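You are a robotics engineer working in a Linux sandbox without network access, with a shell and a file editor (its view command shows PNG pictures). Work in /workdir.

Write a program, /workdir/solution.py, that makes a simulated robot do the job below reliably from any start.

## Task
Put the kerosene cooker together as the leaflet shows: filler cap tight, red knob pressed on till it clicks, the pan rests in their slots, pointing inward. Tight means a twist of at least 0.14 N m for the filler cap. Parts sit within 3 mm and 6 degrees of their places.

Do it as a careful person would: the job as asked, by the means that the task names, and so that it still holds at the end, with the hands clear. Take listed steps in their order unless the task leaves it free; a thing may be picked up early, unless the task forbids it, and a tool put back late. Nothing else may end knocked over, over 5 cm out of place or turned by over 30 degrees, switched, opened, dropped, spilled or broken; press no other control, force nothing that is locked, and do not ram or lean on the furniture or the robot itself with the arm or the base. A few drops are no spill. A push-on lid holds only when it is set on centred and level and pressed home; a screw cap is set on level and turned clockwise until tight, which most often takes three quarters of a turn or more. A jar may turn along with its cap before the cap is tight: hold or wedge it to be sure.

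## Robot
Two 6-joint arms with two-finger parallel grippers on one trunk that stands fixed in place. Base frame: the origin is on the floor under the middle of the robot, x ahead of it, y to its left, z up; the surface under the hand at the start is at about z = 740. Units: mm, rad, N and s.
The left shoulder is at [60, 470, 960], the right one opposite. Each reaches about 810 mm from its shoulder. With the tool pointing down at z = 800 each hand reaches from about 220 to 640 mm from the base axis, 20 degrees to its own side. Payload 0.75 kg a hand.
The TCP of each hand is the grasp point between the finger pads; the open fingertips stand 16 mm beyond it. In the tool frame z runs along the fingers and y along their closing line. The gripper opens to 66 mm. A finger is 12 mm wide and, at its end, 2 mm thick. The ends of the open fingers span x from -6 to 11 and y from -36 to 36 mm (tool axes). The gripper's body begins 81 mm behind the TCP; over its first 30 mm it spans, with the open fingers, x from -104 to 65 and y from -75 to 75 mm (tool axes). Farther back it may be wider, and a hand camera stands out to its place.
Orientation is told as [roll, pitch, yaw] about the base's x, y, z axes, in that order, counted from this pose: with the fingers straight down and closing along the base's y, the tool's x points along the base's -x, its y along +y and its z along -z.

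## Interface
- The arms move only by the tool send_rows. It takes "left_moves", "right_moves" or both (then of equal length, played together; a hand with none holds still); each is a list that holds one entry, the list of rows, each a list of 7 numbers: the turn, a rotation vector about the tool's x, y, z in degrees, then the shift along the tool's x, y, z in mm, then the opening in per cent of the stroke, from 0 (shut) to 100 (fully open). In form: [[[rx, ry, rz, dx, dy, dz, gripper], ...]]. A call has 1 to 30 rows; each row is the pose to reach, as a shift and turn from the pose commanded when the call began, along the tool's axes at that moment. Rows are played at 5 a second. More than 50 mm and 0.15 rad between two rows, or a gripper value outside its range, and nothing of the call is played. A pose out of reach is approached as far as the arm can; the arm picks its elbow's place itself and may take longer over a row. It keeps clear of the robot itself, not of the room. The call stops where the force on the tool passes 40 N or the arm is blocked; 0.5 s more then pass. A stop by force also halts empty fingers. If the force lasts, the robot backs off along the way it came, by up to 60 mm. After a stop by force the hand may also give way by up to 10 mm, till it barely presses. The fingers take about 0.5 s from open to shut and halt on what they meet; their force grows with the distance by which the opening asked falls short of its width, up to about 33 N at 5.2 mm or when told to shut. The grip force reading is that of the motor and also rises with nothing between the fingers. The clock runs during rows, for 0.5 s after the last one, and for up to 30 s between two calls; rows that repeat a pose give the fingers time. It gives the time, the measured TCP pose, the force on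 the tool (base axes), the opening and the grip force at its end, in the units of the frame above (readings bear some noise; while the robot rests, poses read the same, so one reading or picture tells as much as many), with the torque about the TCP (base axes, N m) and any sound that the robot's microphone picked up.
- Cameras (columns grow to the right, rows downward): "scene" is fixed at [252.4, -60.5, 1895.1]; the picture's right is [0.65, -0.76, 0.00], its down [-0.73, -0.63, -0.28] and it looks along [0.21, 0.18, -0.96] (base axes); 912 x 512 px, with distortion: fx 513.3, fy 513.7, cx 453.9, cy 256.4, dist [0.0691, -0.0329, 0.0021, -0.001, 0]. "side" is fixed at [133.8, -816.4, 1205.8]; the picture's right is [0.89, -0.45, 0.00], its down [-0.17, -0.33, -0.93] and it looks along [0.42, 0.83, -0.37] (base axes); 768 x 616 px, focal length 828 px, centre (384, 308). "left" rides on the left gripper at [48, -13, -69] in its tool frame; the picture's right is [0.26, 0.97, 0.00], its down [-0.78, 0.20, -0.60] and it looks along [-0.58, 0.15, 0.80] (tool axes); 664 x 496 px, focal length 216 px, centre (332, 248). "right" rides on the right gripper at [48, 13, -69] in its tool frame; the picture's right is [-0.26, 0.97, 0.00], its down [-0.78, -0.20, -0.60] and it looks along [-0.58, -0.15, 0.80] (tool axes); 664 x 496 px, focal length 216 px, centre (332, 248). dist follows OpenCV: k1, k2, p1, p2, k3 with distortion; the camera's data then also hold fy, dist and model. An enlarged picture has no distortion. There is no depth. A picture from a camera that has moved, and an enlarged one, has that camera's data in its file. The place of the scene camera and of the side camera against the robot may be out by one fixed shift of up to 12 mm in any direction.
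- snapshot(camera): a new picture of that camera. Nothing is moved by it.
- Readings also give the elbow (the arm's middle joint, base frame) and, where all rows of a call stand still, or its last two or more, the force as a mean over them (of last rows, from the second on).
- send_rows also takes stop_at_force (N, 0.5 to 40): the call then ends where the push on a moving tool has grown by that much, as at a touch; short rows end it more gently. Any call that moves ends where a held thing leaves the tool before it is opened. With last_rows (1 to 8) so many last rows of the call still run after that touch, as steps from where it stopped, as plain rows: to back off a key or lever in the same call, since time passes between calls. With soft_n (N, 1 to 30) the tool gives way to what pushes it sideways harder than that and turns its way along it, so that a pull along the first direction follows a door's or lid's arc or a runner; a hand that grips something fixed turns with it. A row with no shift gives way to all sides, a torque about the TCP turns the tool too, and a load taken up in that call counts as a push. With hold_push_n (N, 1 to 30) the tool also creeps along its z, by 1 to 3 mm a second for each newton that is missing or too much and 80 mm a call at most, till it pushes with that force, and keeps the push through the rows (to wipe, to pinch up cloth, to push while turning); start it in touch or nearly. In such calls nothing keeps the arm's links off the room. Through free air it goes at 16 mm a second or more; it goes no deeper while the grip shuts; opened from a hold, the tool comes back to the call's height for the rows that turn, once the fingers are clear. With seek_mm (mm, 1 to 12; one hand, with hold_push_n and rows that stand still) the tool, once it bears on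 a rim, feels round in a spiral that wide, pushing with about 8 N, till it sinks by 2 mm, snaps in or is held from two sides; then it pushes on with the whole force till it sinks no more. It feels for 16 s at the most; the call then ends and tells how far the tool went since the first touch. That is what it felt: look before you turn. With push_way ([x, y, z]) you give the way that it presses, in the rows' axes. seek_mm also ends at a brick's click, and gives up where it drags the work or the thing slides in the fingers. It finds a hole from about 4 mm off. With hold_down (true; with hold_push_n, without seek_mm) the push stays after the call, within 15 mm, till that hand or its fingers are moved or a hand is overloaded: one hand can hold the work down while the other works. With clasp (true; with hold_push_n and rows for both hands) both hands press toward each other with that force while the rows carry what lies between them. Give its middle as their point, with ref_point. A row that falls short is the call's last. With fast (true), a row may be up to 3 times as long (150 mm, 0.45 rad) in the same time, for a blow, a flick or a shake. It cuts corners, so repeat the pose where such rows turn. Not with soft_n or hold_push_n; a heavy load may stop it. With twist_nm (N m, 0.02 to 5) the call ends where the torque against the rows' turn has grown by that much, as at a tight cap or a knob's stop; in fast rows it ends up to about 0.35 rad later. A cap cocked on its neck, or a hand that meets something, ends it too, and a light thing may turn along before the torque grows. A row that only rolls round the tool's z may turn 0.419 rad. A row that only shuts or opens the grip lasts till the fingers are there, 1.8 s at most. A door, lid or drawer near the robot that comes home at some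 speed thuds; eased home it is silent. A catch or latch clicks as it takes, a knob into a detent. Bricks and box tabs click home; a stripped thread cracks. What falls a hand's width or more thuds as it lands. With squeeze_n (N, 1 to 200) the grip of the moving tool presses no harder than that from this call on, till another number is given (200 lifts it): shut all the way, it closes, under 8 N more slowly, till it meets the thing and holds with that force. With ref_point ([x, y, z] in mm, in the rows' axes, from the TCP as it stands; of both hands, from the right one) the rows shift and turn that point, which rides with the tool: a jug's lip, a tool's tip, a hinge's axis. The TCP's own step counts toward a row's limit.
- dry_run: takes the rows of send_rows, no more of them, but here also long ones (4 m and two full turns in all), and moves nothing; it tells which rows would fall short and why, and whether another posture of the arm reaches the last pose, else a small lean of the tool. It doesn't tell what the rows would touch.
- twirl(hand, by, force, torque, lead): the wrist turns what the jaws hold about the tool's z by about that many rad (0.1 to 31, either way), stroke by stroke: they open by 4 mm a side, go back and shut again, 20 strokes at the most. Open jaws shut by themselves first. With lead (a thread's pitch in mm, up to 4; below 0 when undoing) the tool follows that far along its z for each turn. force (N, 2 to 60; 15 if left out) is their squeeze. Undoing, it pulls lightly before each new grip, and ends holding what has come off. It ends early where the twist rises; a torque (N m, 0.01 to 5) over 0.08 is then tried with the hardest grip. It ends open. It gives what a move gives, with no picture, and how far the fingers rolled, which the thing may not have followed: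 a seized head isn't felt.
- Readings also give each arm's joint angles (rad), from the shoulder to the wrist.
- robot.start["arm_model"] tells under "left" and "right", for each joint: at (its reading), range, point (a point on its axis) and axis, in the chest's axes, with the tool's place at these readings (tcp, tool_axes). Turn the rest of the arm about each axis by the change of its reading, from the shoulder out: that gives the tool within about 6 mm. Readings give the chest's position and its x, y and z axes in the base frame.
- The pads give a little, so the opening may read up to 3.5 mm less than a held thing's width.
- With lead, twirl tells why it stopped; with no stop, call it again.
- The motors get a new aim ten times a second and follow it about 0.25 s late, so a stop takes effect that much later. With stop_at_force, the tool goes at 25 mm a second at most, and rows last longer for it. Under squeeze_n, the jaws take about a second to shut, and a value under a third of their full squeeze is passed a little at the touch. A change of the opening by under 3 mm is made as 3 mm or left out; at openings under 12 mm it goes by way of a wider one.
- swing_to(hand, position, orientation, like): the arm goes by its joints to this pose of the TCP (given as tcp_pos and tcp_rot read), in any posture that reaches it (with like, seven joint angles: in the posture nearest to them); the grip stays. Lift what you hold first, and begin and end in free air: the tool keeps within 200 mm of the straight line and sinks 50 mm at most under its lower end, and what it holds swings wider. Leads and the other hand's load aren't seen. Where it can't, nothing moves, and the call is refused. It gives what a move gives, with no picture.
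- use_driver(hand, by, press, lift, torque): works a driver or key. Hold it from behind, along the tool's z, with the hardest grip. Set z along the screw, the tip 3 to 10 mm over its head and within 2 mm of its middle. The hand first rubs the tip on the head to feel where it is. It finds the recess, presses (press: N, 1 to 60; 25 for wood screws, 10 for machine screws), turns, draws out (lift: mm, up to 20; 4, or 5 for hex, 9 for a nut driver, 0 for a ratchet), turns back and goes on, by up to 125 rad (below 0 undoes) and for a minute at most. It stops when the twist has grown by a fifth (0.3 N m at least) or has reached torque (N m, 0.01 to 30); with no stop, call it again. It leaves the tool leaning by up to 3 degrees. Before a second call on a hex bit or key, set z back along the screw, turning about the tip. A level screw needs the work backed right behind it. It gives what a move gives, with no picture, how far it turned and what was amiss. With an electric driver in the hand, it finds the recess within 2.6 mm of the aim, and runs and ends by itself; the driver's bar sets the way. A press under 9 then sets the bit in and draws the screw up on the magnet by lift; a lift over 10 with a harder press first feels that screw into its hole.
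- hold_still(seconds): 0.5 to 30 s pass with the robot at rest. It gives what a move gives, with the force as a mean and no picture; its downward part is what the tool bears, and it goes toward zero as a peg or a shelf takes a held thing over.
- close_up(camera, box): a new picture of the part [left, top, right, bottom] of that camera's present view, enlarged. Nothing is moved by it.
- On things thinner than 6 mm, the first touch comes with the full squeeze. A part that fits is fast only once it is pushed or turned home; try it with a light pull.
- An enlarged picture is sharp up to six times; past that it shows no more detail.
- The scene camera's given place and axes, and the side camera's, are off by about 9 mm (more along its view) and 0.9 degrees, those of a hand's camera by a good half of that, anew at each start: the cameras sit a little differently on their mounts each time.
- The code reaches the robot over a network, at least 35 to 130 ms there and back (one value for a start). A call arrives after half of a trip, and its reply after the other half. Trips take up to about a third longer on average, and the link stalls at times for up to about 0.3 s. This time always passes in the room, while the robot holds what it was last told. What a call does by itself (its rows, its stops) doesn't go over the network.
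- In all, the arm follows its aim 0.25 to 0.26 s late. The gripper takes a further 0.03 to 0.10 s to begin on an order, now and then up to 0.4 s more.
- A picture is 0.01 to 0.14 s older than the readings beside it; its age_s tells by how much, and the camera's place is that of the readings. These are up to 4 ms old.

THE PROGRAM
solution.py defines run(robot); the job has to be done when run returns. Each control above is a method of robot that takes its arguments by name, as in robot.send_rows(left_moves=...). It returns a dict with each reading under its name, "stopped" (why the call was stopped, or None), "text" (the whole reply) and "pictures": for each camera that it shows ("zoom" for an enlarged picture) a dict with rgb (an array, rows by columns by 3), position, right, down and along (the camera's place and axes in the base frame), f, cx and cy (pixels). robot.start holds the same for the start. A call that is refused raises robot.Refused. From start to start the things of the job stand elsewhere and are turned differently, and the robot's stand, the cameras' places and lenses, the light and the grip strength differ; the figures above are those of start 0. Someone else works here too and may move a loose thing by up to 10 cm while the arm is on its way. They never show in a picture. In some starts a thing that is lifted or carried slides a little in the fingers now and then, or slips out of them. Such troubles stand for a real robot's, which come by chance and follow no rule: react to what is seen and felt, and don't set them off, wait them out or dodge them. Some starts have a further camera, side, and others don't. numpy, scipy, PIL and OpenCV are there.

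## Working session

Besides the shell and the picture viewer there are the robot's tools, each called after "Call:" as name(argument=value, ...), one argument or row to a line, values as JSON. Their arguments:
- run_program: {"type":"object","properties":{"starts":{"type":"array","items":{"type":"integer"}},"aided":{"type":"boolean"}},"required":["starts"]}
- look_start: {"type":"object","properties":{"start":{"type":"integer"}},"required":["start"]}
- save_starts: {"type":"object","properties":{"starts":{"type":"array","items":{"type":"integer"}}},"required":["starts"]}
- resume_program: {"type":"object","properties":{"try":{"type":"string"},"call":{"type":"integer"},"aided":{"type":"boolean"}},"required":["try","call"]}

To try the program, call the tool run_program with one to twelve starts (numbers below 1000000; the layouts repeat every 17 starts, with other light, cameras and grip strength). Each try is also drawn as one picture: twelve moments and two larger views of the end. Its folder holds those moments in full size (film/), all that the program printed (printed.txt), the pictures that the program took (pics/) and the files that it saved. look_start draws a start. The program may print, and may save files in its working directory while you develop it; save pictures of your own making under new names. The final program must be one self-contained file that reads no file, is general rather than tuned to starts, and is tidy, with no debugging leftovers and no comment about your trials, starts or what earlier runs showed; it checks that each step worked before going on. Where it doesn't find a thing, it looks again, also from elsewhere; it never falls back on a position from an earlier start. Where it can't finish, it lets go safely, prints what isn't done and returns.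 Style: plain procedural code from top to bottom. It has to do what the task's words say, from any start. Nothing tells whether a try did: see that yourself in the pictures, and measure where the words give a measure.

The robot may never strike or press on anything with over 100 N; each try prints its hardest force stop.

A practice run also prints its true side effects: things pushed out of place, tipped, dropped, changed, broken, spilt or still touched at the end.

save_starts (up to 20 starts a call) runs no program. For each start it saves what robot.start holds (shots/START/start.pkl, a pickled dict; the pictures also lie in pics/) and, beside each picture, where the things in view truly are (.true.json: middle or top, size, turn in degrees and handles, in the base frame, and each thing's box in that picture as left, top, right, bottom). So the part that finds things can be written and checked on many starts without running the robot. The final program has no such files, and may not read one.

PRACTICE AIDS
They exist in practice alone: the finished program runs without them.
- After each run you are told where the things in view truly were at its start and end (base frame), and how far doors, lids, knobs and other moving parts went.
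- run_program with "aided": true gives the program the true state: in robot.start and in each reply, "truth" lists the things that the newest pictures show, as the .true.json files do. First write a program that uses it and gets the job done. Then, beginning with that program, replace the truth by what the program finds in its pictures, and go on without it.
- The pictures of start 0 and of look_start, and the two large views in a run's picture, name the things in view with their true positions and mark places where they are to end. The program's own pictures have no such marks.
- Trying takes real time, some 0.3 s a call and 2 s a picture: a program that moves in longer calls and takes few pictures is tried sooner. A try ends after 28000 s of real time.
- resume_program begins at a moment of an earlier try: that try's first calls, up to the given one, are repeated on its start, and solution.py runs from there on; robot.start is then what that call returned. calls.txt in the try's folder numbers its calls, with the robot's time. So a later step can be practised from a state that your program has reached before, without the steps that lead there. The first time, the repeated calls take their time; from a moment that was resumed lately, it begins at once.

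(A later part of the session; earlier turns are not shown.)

View /workdir/tmp/ov0.png

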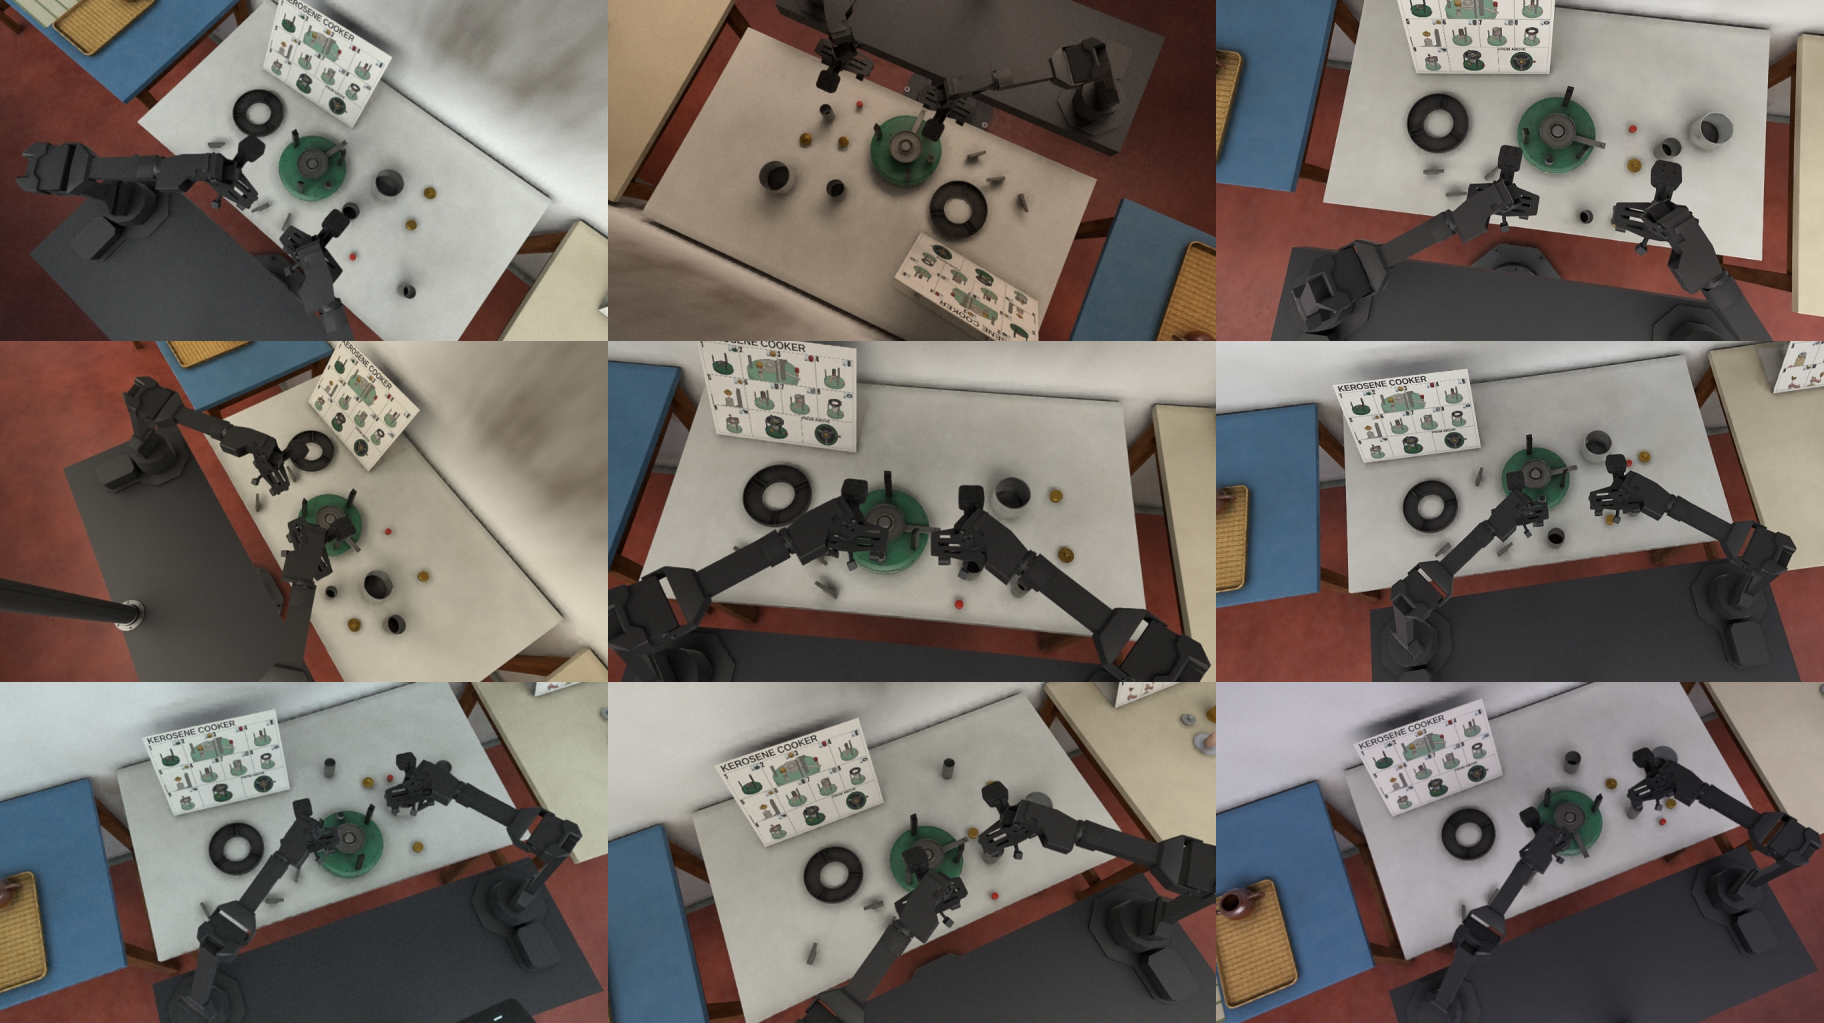

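View /workdir/tmp/ov1.png

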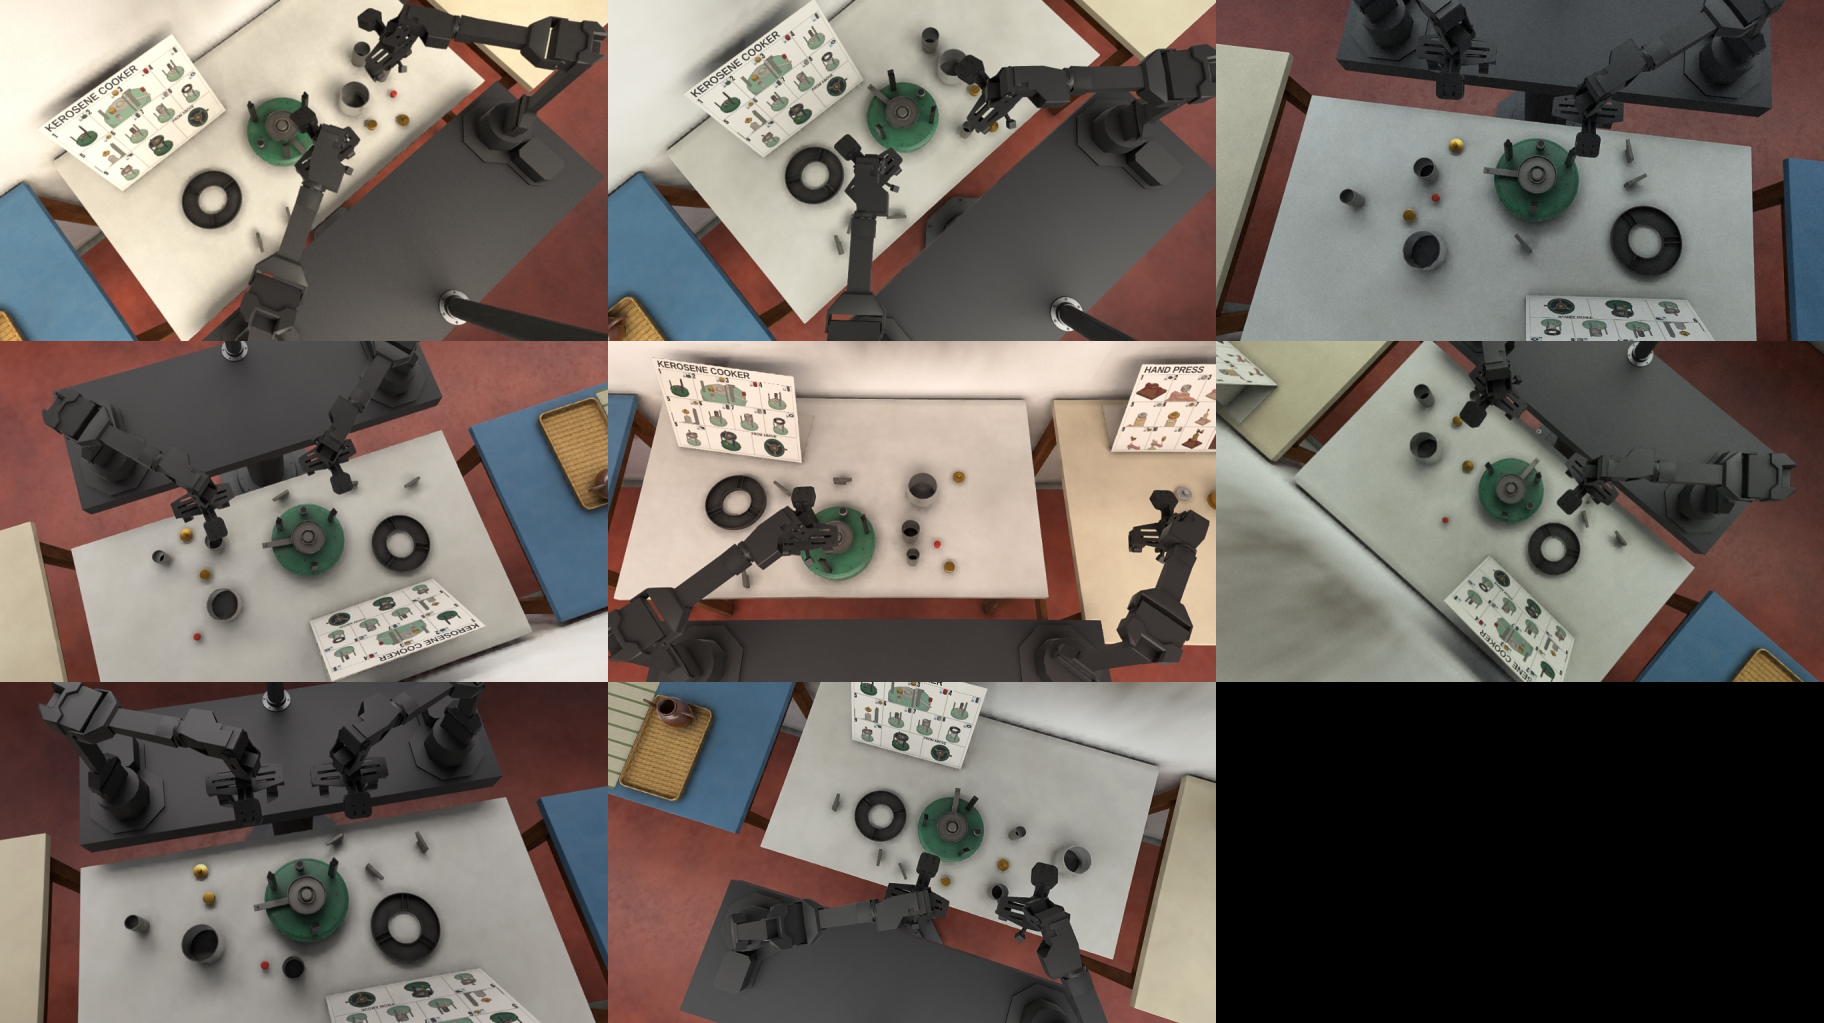

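```bash
cd /workdir; cat > solution.py <<'EOF'
import numpy as np, time, pickle
from scipy.spatial.transform import Rotation as Rot
R0=np.diag([-1.,1,-1])
def pose(r,h):
    return np.array(r[h+'_tcp_pos']), Rot.from_euler('xyz',r[h+'_tcp_rot']).as_matrix()@R0
def run(robot):
    st={'r':robot.start}
    log=[]
    def go(h,p,R,g=100,hold=0):
        p0,Rc=pose(st['r'],h)
        d=Rc.T@(np.array(p)-p0); w=Rot.from_matrix(Rc.T@R).as_rotvec()
        n=int(max(1,np.ceil(np.linalg.norm(d)/30),np.ceil(np.linalg.norm(w)/0.12)))
        rows=[list(np.degrees(w)*(i+1)/n)+list(d*(i+1)/n)+[g] for i in range(n)]
        rows+=[rows[-1]]*hold
        t=time.time()
        r=robot.send_rows(**{h+'_moves':[rows]})
        st['r']=r
        p1,R1=pose(r,h)
        print(h,'t',r['t'],'n',n,'err',np.round(p1-p,1),np.round(np.degrees(Rot.from_matrix(R1@R.T).as_rotvec()),2),'F',r[h+'_wrist_force'],r[h+'_wrist_torque'],r['stopped'],list(r['pictures'].keys()),round(time.time()-t,2))
        return r
    r=go('right',[450,-250,950],R0)
    print(r['text']); print([k for k in r])
    for i in range(4): go('right',[450,-250,950],R0)
    r=robot.hold_still(seconds=2); print(r['text']); st['r']=r
    for d in ([1,0,0],[1,0,0],[1,0,0],[1,0,0],[-1,0,0],[-1,0,0],[-1,0,0],[-1,0,0],[-1,0,0],[-1,0,0],[0,1,0],[0,1,0],[0,1,0],[0,1,0],[0,-1,0],[0,-1,0],[0,-1,0],[0,-1,0],[0,-1,0],[0,-1,0],[0,0,2],[0,0,2],[0,0,2],[0,0,2],[0,0,-2],[0,0,-2],[0,0,-2],[0,0,-2],[0,0,-2],[0,0,-2]):
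        r=robot.send_rows(right_moves=[[[0,0,0]+d+[100]]]); st['r']=r
        print(d,r['right_tcp_pos'],r['right_tcp_rot'],r['right_joint angles'],r['right_wrist_force'])
    r=robot.dry_run(right_moves=[[[0,0,0,-400,0,0,100]]]); print(r)
    for i in range(3): go('left',[300,500,1000],R0)
    t=time.time(); r=robot.snapshot(camera='right'); print(r['text'],time.time()-t,[k for k in r])
    t=time.time(); r=robot.snapshot(camera='scene'); print(time.time()-t)
    t=time.time(); r=robot.close_up(camera='right',box=[232,173,432,323]); print(r['text'],time.time()-t,[k for k in r])
    r=robot.close_up(camera='side',box=[510,400,670,500])
    r=robot.close_up(camera='side',box=[440,310,570,430])
    r=robot.close_up(camera='side',box=[280,340,410,500])
    r=robot.close_up(camera='side',box=[380,495,500,616])
    r=robot.close_up(camera='side',box=[280,260,390,355])
    r=robot.close_up(camera='side',box=[215,230,345,310])
EOF
```

```text
(no output)
```

Call:
run_program(
  starts=[0],
)

```text
start 0: the program ran to its end; ended at 40 s after 49 calls; force stops 0; side effects: none; picture: runs/003_start0/film.png
truly, at the start (base frame, mm): kerosene cooker tank middle [543.0, 134.0, 829.0], turned -13.0 degrees; narrow flame sleeve middle [411.0, -340.0, 777.0], turned -26.0 degrees; flame spreader middle [727.0, -225.0, 752.0], turned -47.0 degrees; wide flame sleeve middle [490.0, -57.0, 775.0], turned -86.0 degrees; heat drum middle [643.0, -96.0, 780.0], turned -105.0 degrees; cooker top ring middle [567.0, 431.0, 749.0], turned 104.0 degrees; pan rest middle [377.0, 454.0, 757.0], turned 131.0 degrees; pan rest middle [330.0, 83.0, 757.0], turned -164.0 degrees; pan rest middle [308.0, 182.0, 757.0], turned -25.0 degrees; filler cap middle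 [596.0, -240.0, 749.0], turned -21.0 degrees; wick lever knob middle [386.0, -156.0, 751.0], turned -19.0 degrees
truly, at the end (base frame, mm): kerosene cooker tank middle [543.0, 134.0, 829.0], turned -13.0 degrees; narrow flame sleeve middle [411.0, -340.0, 777.0], turned -26.0 degrees; flame spreader middle [727.0, -225.0, 752.0], turned -47.0 degrees; wide flame sleeve middle [490.0, -57.0, 775.0], turned -86.0 degrees; heat drum middle [643.0, -96.0, 780.0], turned -105.0 degrees; cooker top ring middle [567.0, 431.0, 749.0], turned 104.0 degrees; pan rest middle [377.0, 454.0, 757.0], turned 131.0 degrees; pan rest middle [330.0, 83.0, 757.0], turned -164.0 degrees; pan rest middle [308.0, 182.0, 757.0], turned -25.0 degrees; filler cap middle [596.0, -240.0, 749.0], turned -21.0 degrees; wick lever knob middle [386.0, -156.0, 751.0], turned -19.0 degrees
0, -1, 0] [452.9, -248.3, 951.7] [0.002, -0.007, -0.005] [0.515, 0.347, 0.0, 1.459, -0.002, 1.328, 0.52] [4.2, 2.5, 1.7]
[0, -1, 0] [452.8, -248.4, 951.7] [0.0, -0.007, -0.005] [0.515, 0.347, 0.0, 1.461, -0.002, 1.328, 0.52] [2.2, 1.6, 0.6]
[0, -1, 0] [453.0, -248.4, 951.6] [0.002, -0.007, -0.005] [0.515, 0.347, 0.0, 1.461, -0.002, 1.328, 0.52] [5.5, 4.1, 2.5]
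[0, 0, 2] [453.3, -248.3, 951.6] [0.002, -0.008, -0.005] [0.515, 0.347, 0.0, 1.461, -0.002, 1.325, 0.518] [5.0, 4.0, 2.1]
[0, 0, 2] [454.0, -248.1, 950.7] [0.003, -0.012, -0.005] [0.515, 0.347, 0.0, 1.463, -0.002, 1.319, 0.518] [3.8, 3.4, 2.7]
[0, 0, 2] [453.5, -248.5, 948.8] [0.003, -0.012, -0.005] [0.513, 0.347, 0.0, 1.47, -0.002, 1.312, 0.518] [1.5, 0.9, 3.2]
[0, 0, 2] [453.6, -248.6, 947.4] [0.005, -0.014, -0.005] [0.513, 0.347, 0.0, 1.475, -0.002, 1.306, 0.518] [2.8, 2.6, 2.2]
[0, 0, -2] [452.7, -248.8, 946.8] [0.004, -0.011, -0.005] [0.513, 0.347, 0.0, 1.477, -0.002, 1.307, 0.518] [-1.6, 0.8, 0.0]
[0, 0, -2] [451.8, -249.6, 946.8] [0.0, -0.005, -0.005] [0.513, 0.347, 0.0, 1.477, -0.002, 1.314, 0.518] [-4.7, -2.1, -2.0]
[0, 0, -2] [450.7, -250.0, 946.8] [-0.003, 0.0, -0.005] [0.513, 0.347, 0.0, 1.477, -0.002, 1.319, 0.518] [-4.7, -3.1, -2.2]
[0, 0, -2] [450.1, -250.8, 947.1] [-0.005, 0.005, -0.005] [0.513, 0.347, 0.0, 1.475, -0.002, 1.326, 0.518] [-5.5, -1.7, -3.6]
[0, 0, -2] [450.2, -251.0, 948.5] [-0.005, 0.005, -0.005] [0.513, 0.347, 0.0, 1.47, -0.002, 1.332, 0.517] [-6.9, -1.9, -3.2]
[0, 0, -2] [450.6, -250.4, 950.4] [-0.005, 0.005, -0.005] [0.513, 0.347, 0.0, 1.464, -0.002, 1.337, 0.517] [-5.6, -1.9, -4.0]
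{'stopped': None, 'text': 'right hand would fall short: row 1 (row 1: the arm is stretched; short by 265.0 mm and 0.0 rad; no clear posture reaches the last pose from here)', 'right hand would fall short': 'row 1 (row 1: the arm is stretched; short by 265.0 mm and 0.0 rad; no clear posture reaches the last pose from here)', 'pictures': {}}
left t 36.9 n 11 err [-0.7 -3.1  2. ] [-0.8  -0.29 -0.  ] F [1.0, 0.4, 3.7] [0.08, 0.1, 0.09] None [] 0.83
left t 37.8 n 1 err [ 0.1 -0.9 -1.7] [-0.4   0.   -0.23] F [-0.1, 0.5, 2.6] [-0.07, 0.11, 0.02] None [] 0.63
left t 38.6 n 1 err [-0.5 -0.1 -2. ] [-0.17  0.17 -0.17] F [-0.7, -0.8, 0.0] [-0.06, -0.1, -0.06] None [] 0.27
taken 0.6398830413818359 ['stopped', 'text', 'taken', 'pictures']
0.8755407333374023
3.31 times; it has an f, cx and cy of its own 0.44123172760009766 ['stopped', 'text', '3.31 times; it has an f, cx and cy of its own', 'pictures']
```

```bash
cd /workdir; head -62 runs/003_start0/printed.txt | cut -c1-420; ls runs/003_start0/pics; cat > tmp/mont.py <<'EOF'
import sys, cv2, numpy as np
# mont.py out cols width files...
out=sys.argv[1]; cols=int(sys.argv[2]); w=int(sys.argv[3]); fs=sys.argv[4:]
ims=[cv2.imread(f) for f in fs]
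h=max(int(round(i.shape[0]*w/i.shape[1])) for i in ims)
res=[]
for f,i in zip(fs,ims):
    j=cv2.resize(i,(w,int(round(i.shape[0]*w/i.shape[1]))),interpolation=cv2.INTER_AREA)
    k=np.zeros((h,w,3),np.uint8); k[:j.shape[0]]=j
    cv2.putText(k,f.split('/')[-1][:-4],(3,14),0,0.45,(0,255,255),1)
    res.append(k)
while len(res)%cols: res.append(res[0]*0)
cv2.imwrite(out,np.vstack([np.hstack(res[i:i+cols]) for i in range(0,len(res),cols)]))
EOF
P=runs/003_start0/pics; python3 tmp/mont.py tmp/m.png 3 600 $(ls $P/*.png | tail -9)
```

```text
right t 2.7 n 10 err [-0.6  2.1  4.1] [ 0.51 -0.4  -0.28] F [1.7, 1.3, 3.2] [-0.12, 0.02, -0.08] None [] 0.79
t: 2.7
left_tcp_pos: [294.0, 197.1, 1095.0]
left_tcp_rot: [0.018, 0.018, -0.002]
left_wrist_force: [-1.2, 2.6, -1.8]
left_wrist_torque: [-0.05, -0.05, 0.01]
left_grip_width: 66.0
left_finger_force: 0.1
left_joint angles: [0.86, 0.024, 0.0, 1.426, 0.002, 1.716, 0.859]
left_elbow: [102.8, 419.0, 1258.0]
right_tcp_pos: [449.4, -247.9, 954.1]
right_tcp_rot: [0.009, -0.007, -0.005]
right_wrist_force: [1.7, 1.3, 3.2]
right_wrist_torque: [-0.12, 0.02, -0.08]
right_grip_width: 66.0
right_finger_force: 0.0
right_joint angles: [0.517, 0.333, 0.0, 1.473, 0.005, 1.326, 0.518]
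right_elbow: [194.1, -394.0, 1224.1]
right joints allow a turn about the tool's z of: [2.443, -3.491]
chest position: [-0.2, 0.1, 960.2]
chest axes: [[1.0, 0.0, 0.0], [0.0, 1.0, 0.0], [0.0, 0.0, 1.0]]
['stopped', 'text', 't', 'left_tcp_pos', 'left_tcp_rot', 'left_wrist_force', 'left_wrist_torque', 'left_grip_width', 'left_finger_force', 'left_joint angles', 'left_elbow', 'right_tcp_pos', 'right_tcp_rot', 'right_wrist_force', 'right_wrist_torque', 'right_grip_width', 'right_finger_force', 'right_joint angles', 'right_elbow', "right joints allow a turn about the tool's z of", 'chest position', 'chest axes', 'picture
right t 3.5 n 1 err [-1.1  2.  -1.4] [0.23 0.17 0.29] F [-1.6, 1.6, 1.7] [0.04, -0.08, -0.12] None [] 0.23
right t 4.4 n 1 err [-0.4 -1.7 -2.3] [-0.12  0.52  0.29] F [-3.5, -0.5, 0.6] [0.03, 0.12, 0.04] None [] 0.29
right t 5.2 n 1 err [ 0.2 -2.1 -2.2] [-0.17  0.29  0.23] F [-3.8, -2.8, -1.4] [0.07, 0.02, 0.09] None [] 0.26
right t 6.1 n 1 err [ 0.7 -1.7 -2. ] [-0.23  0.11 -0.11] F [0.0, -0.7, -0.4] [0.01, 0.12, 0.14] None [] 0.57
t: 8.7
left_tcp_pos: [294.1, 197.0, 1095.2]
left_tcp_rot: [0.018, 0.018, -0.004]
left_wrist_force: [-1.6, 1.3, -1.1]
left_mean force: [-1.06, 1.46, -1.4]
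left_wrist_torque: [-0.09, -0.05, 0.02]
left_grip_width: 66.0
left_finger_force: 0.1
left_joint angles: [0.86, 0.024, 0.0, 1.426, 0.002, 1.717, 0.859]
left_elbow: [103.8, 419.0, 1258.1]
right_tcp_pos: [450.8, -251.6, 948.2]
right_tcp_rot: [-0.004, 0.002, -0.002]
right_wrist_force: [-0.1, -0.9, -1.3]
right_mean force: [0.08, -0.61, -0.96]
right_wrist_torque: [-0.01, 0.09, 0.13]
right_grip_width: 66.0
right_finger_force: 0.0
right_joint angles: [0.51, 0.346, 0.0, 1.475, -0.002, 1.325, 0.511]
right_elbow: [197.9, -393.1, 1222.0]
chest position: [-0.2, 0.1, 960.2]
chest axes: [[1.0, 0.0, 0.0], [0.0, 1.0, 0.0], [0.0, 0.0, 1.0]]
[1, 0, 0] [450.9, -251.5, 948.3] [-0.002, 0.002, -0.003] [0.51, 0.346, 0.0, 1.475, -0.002, 1.325, 0.513] [1.9, 0.6, -0.5]
[1, 0, 0] [451.0, -251.4, 948.3] [-0.002, 0.0, -0.005] [0.51, 0.346, 0.0, 1.475, -0.002, 1.323, 0.515] [5.6, 2.2, -0.6]
[1, 0, 0] [450.6, -250.5, 948.0] [-0.002, 0.0, -0.005] [0.511, 0.346, 0.0, 1.477, -0.002, 1.321, 0.517] [10.8, 4.8, 0.0]
[1, 0, 0] [450.5, -250.5, 948.0] [-0.002, 0.0, -0.005] [0.513, 0.346, 0.0, 1.477, -0.002, 1.321, 0.517] [10.1, 4.3, 1.2]
[-1, 0, 0] [450.4, -250.5, 948.0] [-0.002, 0.0, -0.005] [0.513, 0.346, 0.0, 1.477, -0.002, 1.321, 0.517] [8.4, 4.8, 1.9]
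[-1, 0, 0] [450.4, -250.5, 948.0] [-0.002, 0.0, -0.005] [0.513, 0.346, 0.0, 1.477, -0.002, 1.321, 0.518] [7.4, 3.8, 1.4]
[-1, 0, 0] [450.4, -250.6, 948.1] [-0.003, 0.0, -0.005] [0.513, 0.344, 0.0, 1.478, -0.002, 1.321, 0.518] [1.9, 0.1, -2.0]
[-1, 0, 0] [450.4, -250.6, 948.2] [-0.002, 0.0, -0.005] [0.513, 0.344, 0.0, 1.478, -0.002, 1.323, 0.518] [-0.2, -1.6, -1.3]
[-1, 0, 0] [450.4, -250.6, 948.3] [-0.003, 0.0, -0.005] [0.513, 0.344, 0.0, 1.477, -0.002, 1.323, 0.518] [-6.7, -3.6, -2.8]
[-1, 0, 0] [450.6, -250.3, 949.2] [-0.002, 0.0, -0.005] [0.513, 0.344, 0.0, 1.473, -0.002, 1.325, 0.518] [-8.6, -4.4, -2.5]
[0, 1, 0] [450.9, -250.0, 949.9] [-0.002, -0.001, -0.005] [0.513, 0.344, 0.0, 1.47, -0.002, 1.326, 0.518] [-8.1, -4.8, -3.2]
[0, 1, 0] [451.1, -249.9, 950.1] [-0.002, -0.001, -0.005] [0.513, 0.344, 0.0, 1.47, -0.002, 1.326, 0.518] [-8.4, -6.1, -2.4]
[0, 1, 0] [452.3, -249.2, 951.2] [0.0, -0.005, -0.005] [0.513, 0.347, 0.0, 1.463, -0.002, 1.33, 0.518] [-10.2, -6.7, -3.1]
[0, 1, 0] [452.4, -248.7, 951.3] [0.0, -0.005, -0.005] [0.515, 0.347, 0.0, 1.461, -0.002, 1.33, 0.52] [-10.1, -7.1, -1.7]
[0, -1, 0] [452.6, -248.6, 951.6] [0.0, -0.005, -0.005] [0.515, 0.347, 0.0, 1.461, -0.002, 1.33, 0.52] [-8.7, -6.1, -1.9]
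000_left.json
000_left.png
000_right.json
000_right.png
000_scene.json
000_scene.png
000_side.json
000_side.png
048_right.json
048_right.png
049_scene.json
049_scene.png
050_zoom.json
050_zoom.png
051_zoom.json
051_zoom.png
052_zoom.json
052_zoom.png
053_zoom.json
053_zoom.png
054_zoom.json
054_zoom.png
055_zoom.json
055_zoom.png
056_zoom.json
056_zoom.png
```

View /workdir/tmp/m.png

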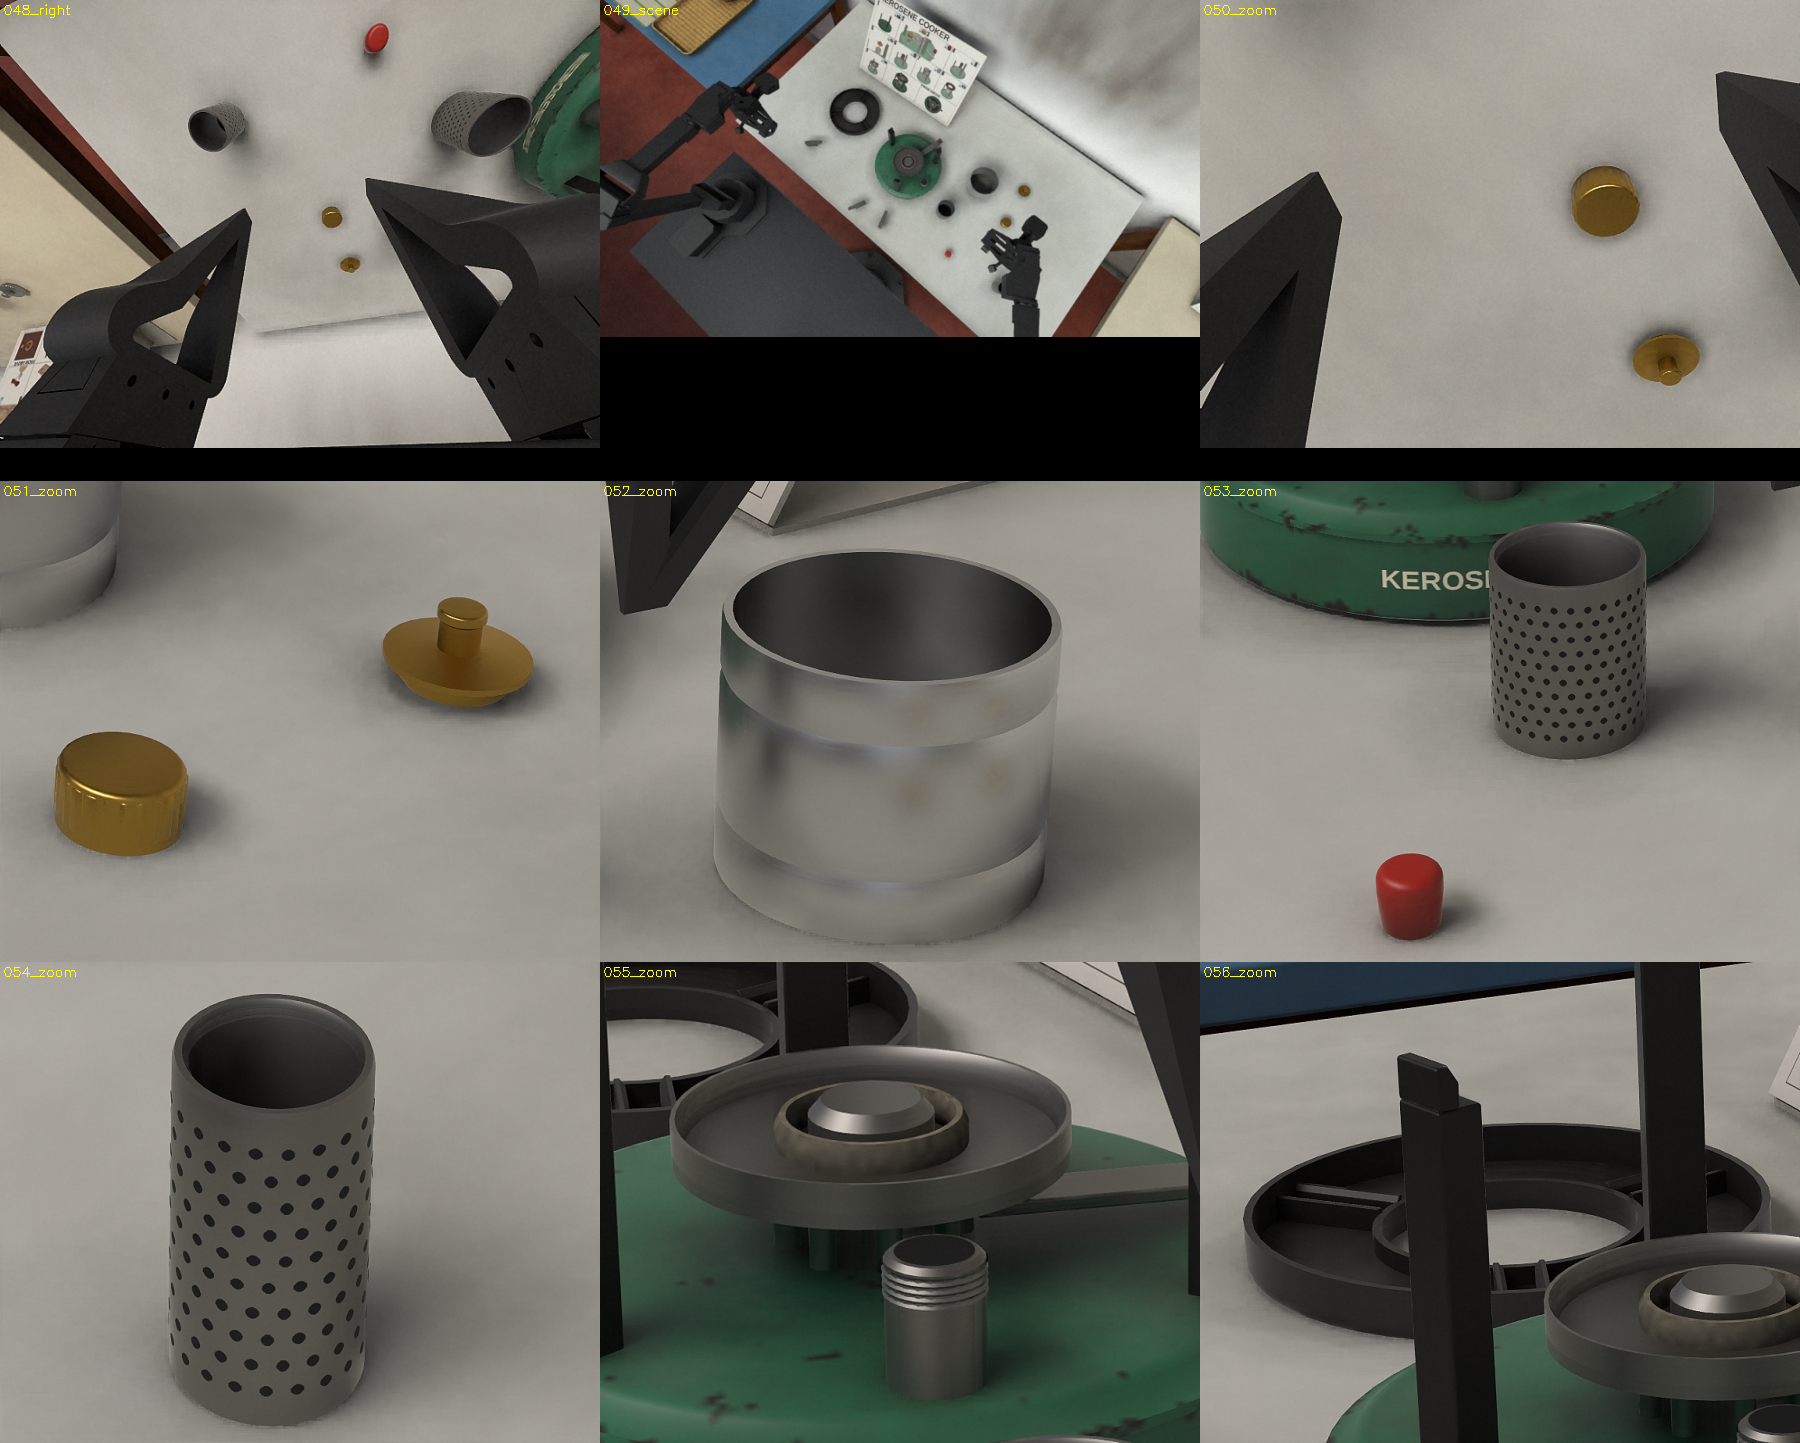

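```bash
cd /workdir; mkdir -p dev; cat > dev/base0.py <<'EOF'
import numpy as np, time, pickle, cv2
from scipy.spatial.transform import Rotation as Rot
np.set_printoptions(suppress=True,precision=2,linewidth=200)
R0=np.diag([-1.,1,-1])
def rv(w): return Rot.from_rotvec(w).as_matrix()
def lg(R): return Rot.from_matrix(R).as_rotvec()
def Rz(d): return rv([0,0,np.radians(d)])
def Ry(d): return rv([0,np.radians(d),0])
def Rx(d): return rv([np.radians(d),0,0])
def pose(r,h):
    return np.array(r[h+'_tcp_pos']), Rot.from_euler('xyz',r[h+'_tcp_rot']).as_matrix()@R0
class X:
    def __init__(s,robot):
        s.robot=robot; s.r=robot.start; s.n=0; s.log=[]; s.g={'left':100,'right':100}
        s.cmd={h:pose(s.r,h) for h in s.g}; s.truth=robot.start.get('truth')
    def call(s,name,tag=None,**k):
        r=getattr(s.robot,name)(**k); s.n+=1
        if 't' in r: s.r=r
        if r.get('truth'): s.truth=r['truth']
        s.log.append(dict(n=s.n,name=name,tag=tag,args=k,reply={a:b for a,b in r.items() if a!='pictures'},state={a:b for a,b in s.r.items() if a not in('pictures','arm_model')},cmd=dict(s.cmd),pics={c:{a:b for a,b in p.items() if a!='rgb'} for c,p in r['pictures'].items()}))
        return r
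    def save(s): pickle.dump(s.log,open('log.pkl','wb'))
    def go(s,h,p,R,g=None,hold=0,step=30,quiet=False,**k):
        if g is not None: s.g[h]=g
        p0,Rc=s.cmd[h]; p=np.array(p,float)
        d=Rc.T@(p-p0); w=lg(Rc.T@R)
        n=int(max(1,np.ceil(np.linalg.norm(d)/step),np.ceil(np.linalg.norm(w)/0.12)))
        rows=[list(np.degrees(w)*(i+1)/n)+list(d*(i+1)/n)+[s.g[h]] for i in range(n)]
        rows+=[rows[-1]]*hold
        s.cmd[h]=(p,R)
        r=s.call('send_rows',**{h+'_moves':[rows]},**k)
        p1,R1=pose(r,h)
        if r['stopped']: s.cmd[h]=(p1,R1)
        if not quiet: print(s.n,h,'t',r['t'],'at',p1,'err',p1-p,np.degrees(lg(R1@R.T)),'F',r[h+'_wrist_force'],r[h+'_wrist_torque'],'w',r[h+'_grip_width'],r[h+'_finger_force'],r['stopped'])
        return r
    def zoom(s,cam,P,rad,tag=None):
        c=s.robot.start['pictures'][cam] if cam in('scene','side') else s.handcam(cam)
        d=np.array(P)-c['position']; z=d@c['along']; u=c['cx']+c['f']*(d@c['right'])/z; v=c['cy']+c['f']*(d@c['down'])/z
        H,W=s.robot.start['pictures'][cam]['rgb'].shape[:2]
        hh=max(c['f']*rad/z,H/12); hw=hh*W/H
        u=np.clip(u,hw,W-hw); v=np.clip(v,hh,H-hh)
        try: return s.call('close_up',tag=(cam,tag),camera=cam,box=[int(max(0,u-hw)),int(max(0,v-hh)),int(min(W,u+hw)),int(min(H,v+hh))])
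        except s.robot.Refused as e: print('refused',e)
    def handcam(s,h):
        c=s.robot.start['pictures'][h]; p0,Ra=pose(s.robot.start,h); p1,Rb=pose(s.r,h); D=Rb@Ra.T
        return dict(c,position=p1+D@(c['position']-p0),right=D@c['right'],down=D@c['down'],along=D@c['along'])
    def thing(s,name): return [t for t in s.truth if name in t['name']]
EOF
cat dev/base0.py > solution.py; cat >> solution.py <<'EOF'
def run(robot):
    x=X(robot)
    tk=x.thing('tank')[0]; yaw=tk['yaw']; c=np.array(tk['centre']); c[2]=740; c-=Rz(yaw)@[14.5,0,0]
    print(c)
    # gripper shape
    x.go('right',[450,-250,1000],R0)
    x.go('left',[400,400,1050],R0)
    for a in (0,45,90,-90,-45):
        x.go('right',[520,-200,930],Rz(a)@R0)
        x.zoom('side',[520,-200,1020],140,'grip%d'%a)
    x.go('right',[520,-200,930],Rz(-27)@R0); x.zoom('side',[520,-200,960],70,'grip')
    x.go('right',[520,-200,930],Rz(63)@R0); x.zoom('side',[520,-200,960],70,'grip')
    x.go('right',[520,-200,930],Rz(63)@R0,g=0,hold=4); x.zoom('side',[520,-200,960],70,'grip')
    x.call('snapshot',camera='right')
    x.go('right',[520,-200,930],Rz(-27)@R0); x.zoom('side',[520,-200,960],70,'grip')
    x.go('right',[450,-400,1000],R0,g=100)
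    P=c+Rz(yaw+210)@[97,0,0]
    R=Rz(yaw+210+180)@R0
    x.go('left',P+[0,0,260],R)
    x.call('snapshot',camera='left')
    x.go('left',P+[0,0,135],R,step=15)
    x.call('snapshot',camera='left'); x.zoom('side',c+[0,0,120],160)
    x.go('left',P+[0,0,135],R,g=0,hold=4)
    for i in range(1,6):
        x.go('left',P+[0,0,135+5*i],R,hold=2)
    x.zoom('side',c+[0,0,120],160); print(x.thing('tank'))
    x.go('left',P+[0,0,135],R,hold=2)
    for i in range(1,9):
        x.go('left',P+[0,12*i,135],Rz(-5*i)@R,step=4)
    x.zoom('side',c+[0,0,120],160); print(x.thing('tank'))
    x.go('left',P+[0,96,135],Rz(-40)@R,g=100,hold=4)
    x.go('left',P+[0,96,260],Rz(-40)@R)
    x.save()
EOF
```

```text
(no output)
```

Call:
run_program(
  starts=[0],
  aided=true,
)

```text
start 0: the program ran to its end; ended at 63 s after 46 calls; force stops 0; side effects: none; picture: runs/004_start0/film.png
truly, at the start (base frame, mm): kerosene cooker tank middle [543.0, 134.0, 829.0], turned -13.0 degrees; narrow flame sleeve middle [411.0, -340.0, 777.0], turned -26.0 degrees; flame spreader middle [727.0, -225.0, 752.0], turned -47.0 degrees; wide flame sleeve middle [490.0, -57.0, 775.0], turned -86.0 degrees; heat drum middle [643.0, -96.0, 780.0], turned -105.0 degrees; cooker top ring middle [567.0, 431.0, 749.0], turned 104.0 degrees; pan rest middle [377.0, 454.0, 757.0], turned 131.0 degrees; pan rest middle [330.0, 83.0, 757.0], turned -164.0 degrees; pan rest middle [308.0, 182.0, 757.0], turned -25.0 degrees; filler cap middle [596.0, -240.0, 749.0], turned -21.0 degrees; wick lever knob middle [386.0, -156.0, 751.0], turned -19.0 degrees
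truly, at the end (base frame, mm): kerosene cooker tank middle [524.0, 151.0, 829.0], turned -40.0 degrees; narrow flame sleeve middle [411.0, -340.0, 777.0], turned -26.0 degrees; flame spreader middle [727.0, -225.0, 752.0], turned -47.0 degrees; wide flame sleeve middle [490.0, -57.0, 775.0], turned -86.0 degrees; heat drum middle [643.0, -96.0, 780.0], turned -105.0 degrees; cooker top ring middle [567.0, 431.0, 749.0], turned 104.0 degrees; pan rest middle [377.0, 454.0, 757.0], turned 131.0 degrees; pan rest middle [330.0, 83.0, 757.0], turned -164.0 degrees; pan rest middle [308.0, 182.0, 757.0], turned -25.0 degrees; filler cap middle [596.0, -240.0, 749.0], turned -21.0 degrees; wick lever knob middle [386.0, -156.0, 751.0], turned -19.0 degrees; cooker leaflet middle [829.0, 343.0, 873.0], turned -86.0 degrees
 -1.8 ] [0.38 0.12 0.07] F [-4.2, 4.5, -0.4] [0.13, -0.08, 0.0] w 18.0 33.3 None
30 left t 42.2 at [437.5 111.5 878.3] err [ 1.39  2.6  -6.7 ] [ 0.7   0.45 -0.1 ] F [-0.1, 2.1, -4.5] [0.12, -0.02, -0.04] w 18.0 32.5 None
31 left t 43.5 at [435.6 113.2 878.6] err [ -0.51   4.3  -11.4 ] [ 1.39  0.96 -0.22] F [-6.9, 6.6, -9.3] [0.08, -0.05, -0.11] w 18.0 33.5 None
32 left t 44.7 at [434.5 114.4 878.6] err [ -1.61   5.5  -16.4 ] [ 1.72  1.24 -0.28] F [-4.9, 6.9, -10.8] [-0.02, -0.04, -0.17] w 17.7 32.9 None
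33 left t 45.9 at [434.8 115.9 880.3] err [ -1.31   7.   -19.7 ] [ 2.04  1.57 -0.35] F [-3.6, 6.7, -13.3] [-0.11, -0.03, -0.21] w 17.7 33.4 None
[{'name': 'kerosene cooker tank', 'centre': [539.0, 133.0, 829.0], 'size': [263.0, 234.0, 177.0], 'yaw': -14.0, 'tilt': 1, 'foot_top_z': [739.0, 919.0]}]
35 left t 47.3 at [435.7 112.4 878.1] err [-0.41  3.5   3.1 ] [ 1.14  0.77 -0.22] F [2.2, -1.2, 9.8] [0.45, 0.37, 0.0] w 18.0 33.0 None
36 left t 48.8 at [436.1 112.9 876.8] err [-0.01 -8.    1.8 ] [-0.76 -0.28  0.89] F [9.4, -13.1, 3.6] [0.42, 0.13, 0.59] w 18.6 33.4 None
37 left t 50.0 at [431.1 118.  876.7] err [ -5.01 -14.9    1.7 ] [-0.95 -0.23 -0.01] F [8.2, -14.7, 3.1] [0.4, 0.13, 0.59] w 18.9 32.7 None
38 left t 51.4 at [426.  125.7 876.5] err [-10.11 -19.2    1.5 ] [-0.98  0.26 -0.51] F [7.5, -14.4, 3.1] [0.32, 0.17, 0.47] w 19.2 33.2 None
39 left t 52.6 at [422.6 134.  876.2] err [-13.51 -22.9    1.2 ] [-1.3   0.31 -1.18] F [5.4, -15.6, 4.4] [0.47, 0.1, 0.54] w 19.5 32.4 None
40 left t 54.0 at [421.  142.9 876.1] err [-15.11 -26.     1.1 ] [-1.19  0.59 -1.39] F [1.8, -14.9, 4.4] [0.56, -0.04, 0.49] w 19.8 33.4 None
41 left t 55.4 at [420. 155. 876.] err [-16.11 -25.9    1.  ] [-1.24  0.72 -1.38] F [2.7, -15.5, 2.5] [0.36, 0.14, 0.42] w 19.8 32.9 None
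42 left t 56.8 at [420.5 167.2 876. ] err [-15.61 -25.7    1.  ] [-1.01  0.77 -1.42] F [2.6, -13.9, 4.1] [0.32, 0.15, 0.44] w 20.1 32.4 None
43 left t 58.3 at [421.6 179.3 875.9] err [-14.51 -25.6    0.9 ] [-0.99  0.75 -1.4 ] F [1.9, -13.8, 3.9] [0.48, 0.08, 0.45] w 20.1 33.2 None
[{'name': 'kerosene cooker tank', 'centre': [525.0, 150.0, 829.0], 'size': [263.0, 234.0, 177.0], 'yaw': -39.0, 'tilt': 0, 'foot_top_z': [740.0, 917.0]}]
45 left t 61.5 at [421.2 179.3 876.1] err [-14.91 -25.6    1.1 ] [-1.2   0.83 -1.06] F [1.4, -1.5, 0.2] [0.11, 0.03, 0.05] w 66.0 0.0 None
46 left t 63.1 at [434.2 203.9 988.9] err [ -1.91  -1.   -11.1 ] [ 0.64  1.22 -0.21] F [0.1, -0.2, -4.8] [-0.06, -0.01, 0.07] w 66.0 0.0 None
```

```bash
cd /workdir; head -22 runs/004_start0/printed.txt | cut -c1-220; P=runs/004_start0/pics; python3 tmp/mont.py tmp/m.png 4 480 $(ls $P/*.png | tail -n +5)
```

```text
[528.87 137.26 740.  ]
1 right t 2.5 at [ 448.  -249.7 1004.1] err [-2.   0.3  4.1] [ 0.4  -0.23 -0.29] F [-1.5, -0.7, 1.4] [-0.12, 0.03, -0.09] w 66.0 0.0 None
2 left t 4.7 at [ 399.5  399.3 1050.8] err [-0.5 -0.7  0.8] [-0.4   0.34  0.29] F [-4.1, 0.5, 0.2] [0.08, 0.1, 0.07] w 66.0 0.0 None
3 right t 6.1 at [ 519.1 -202.9  931.1] err [-0.9 -2.9  1.1] [ 0.06  0.52 -0.  ] F [-13.0, -8.3, -2.7] [0.0, -0.09, 0.11] w 66.0 0.0 None
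5 right t 8.4 at [ 519.6 -201.2  928.8] err [-0.4 -1.2 -1.2] [ 0.37  0.61 -0.6 ] F [-7.2, -4.6, -2.0] [-0.04, -0.11, -0.13] w 66.0 0.1 None
7 right t 10.6 at [ 520.3 -201.3  928.9] err [ 0.3 -1.3 -1.1] [ 0.29  0.51 -0.67] F [0.5, -0.1, 0.6] [0.05, 0.08, -0.11] w 66.0 0.1 None
9 right t 16.8 at [ 520.8 -199.8  929.3] err [ 0.8  0.2 -0.7] [0.69 0.23 0.51] F [5.9, 2.9, 1.8] [-0.09, 0.03, 0.09] w 66.0 0.0 None
11 right t 18.9 at [ 520.7 -200.   927.9] err [ 0.7  0.  -2.1] [ 0.57  0.24 -0.72] F [9.6, 4.3, 1.9] [0.02, 0.11, -0.13] w 66.0 0.1 None
13 right t 20.3 at [ 520.4 -199.9  928.2] err [ 0.4  0.1 -1.8] [ 0.54  0.43 -0.68] F [8.1, 3.3, 2.3] [-0.05, 0.11, -0.1] w 66.0 0.1 None
15 right t 23.9 at [ 519.1 -200.2  928.9] err [-0.9 -0.2 -1.1] [ 0.37  0.71 -0.38] F [-13.1, -7.3, -2.7] [0.01, -0.09, -0.15] w 66.0 0.1 None
17 right t 26.1 at [ 519.7 -200.7  930.2] err [-0.3 -0.7  0.2] [ 0.19  0.61 -0.2 ] F [-13.6, -8.5, -2.5] [0.09, -0.04, -0.11] w 0.0 25.4 None
20 right t 29.8 at [ 520.5 -199.2  929.9] err [ 0.5  0.8 -0.1] [0.54 0.43 0.59] F [-1.3, -2.2, 0.7] [-0.04, -0.14, 0.1] w 0.0 25.9 None
22 right t 32.2 at [ 452.3 -397.4  995. ] err [ 2.3  2.6 -5. ] [ 0.92  0.8  -0.18] F [9.8, 1.8, 1.5] [-0.02, -0.12, -0.13] w 65.7 0.0 None
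23 left t 34.8 at [434.5 110.3 998.7] err [-1.61  1.4  -1.3 ] [ 0.08  0.14 -0.33] F [-11.8, 11.0, -4.6] [-0.1, 0.02, -0.1] w 66.0 0.1 None
25 left t 37.4 at [438.1 105.5 881. ] err [ 1.99 -3.4   6.  ] [-0.49 -0.57 -0.33] F [1.6, -1.6, 3.4] [0.04, 0.09, -0.1] w 66.0 0.2 None
28 left t 39.7 at [438.6 110.5 878.2] err [2.49 1.6  3.2 ] [0.38 0.12 0.07] F [-2.4, 4.2, 4.7] [0.43, 0.28, 0.08] w 18.0 33.3 None
29 left t 41.0 at [438.5 110.5 878.2] err [ 2.39  1.6  -1.8 ] [0.38 0.12 0.07] F [-4.2, 4.5, -0.4] [0.13, -0.08, 0.0] w 18.0 33.3 None
30 left t 42.2 at [437.5 111.5 878.3] err [ 1.39  2.6  -6.7 ] [ 0.7   0.45 -0.1 ] F [-0.1, 2.1, -4.5] [0.12, -0.02, -0.04] w 18.0 32.5 None
31 left t 43.5 at [435.6 113.2 878.6] err [ -0.51   4.3  -11.4 ] [ 1.39  0.96 -0.22] F [-6.9, 6.6, -9.3] [0.08, -0.05, -0.11] w 18.0 33.5 None
32 left t 44.7 at [434.5 114.4 878.6] err [ -1.61   5.5  -16.4 ] [ 1.72  1.24 -0.28] F [-4.9, 6.9, -10.8] [-0.02, -0.04, -0.17] w 17.7 32.9 None
33 left t 45.9 at [434.8 115.9 880.3] err [ -1.31   7.   -19.7 ] [ 2.04  1.57 -0.35] F [-3.6, 6.7, -13.3] [-0.11, -0.03, -0.21] w 17.7 33.4 None
[{'name': 'kerosene cooker tank', 'centre': [539.0, 133.0, 829.0], 'size': [263.0, 234.0, 177.0], 'yaw': -14.0, 'tilt': 1, 'foot_top_z': [739.0, 919.0]}]
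```

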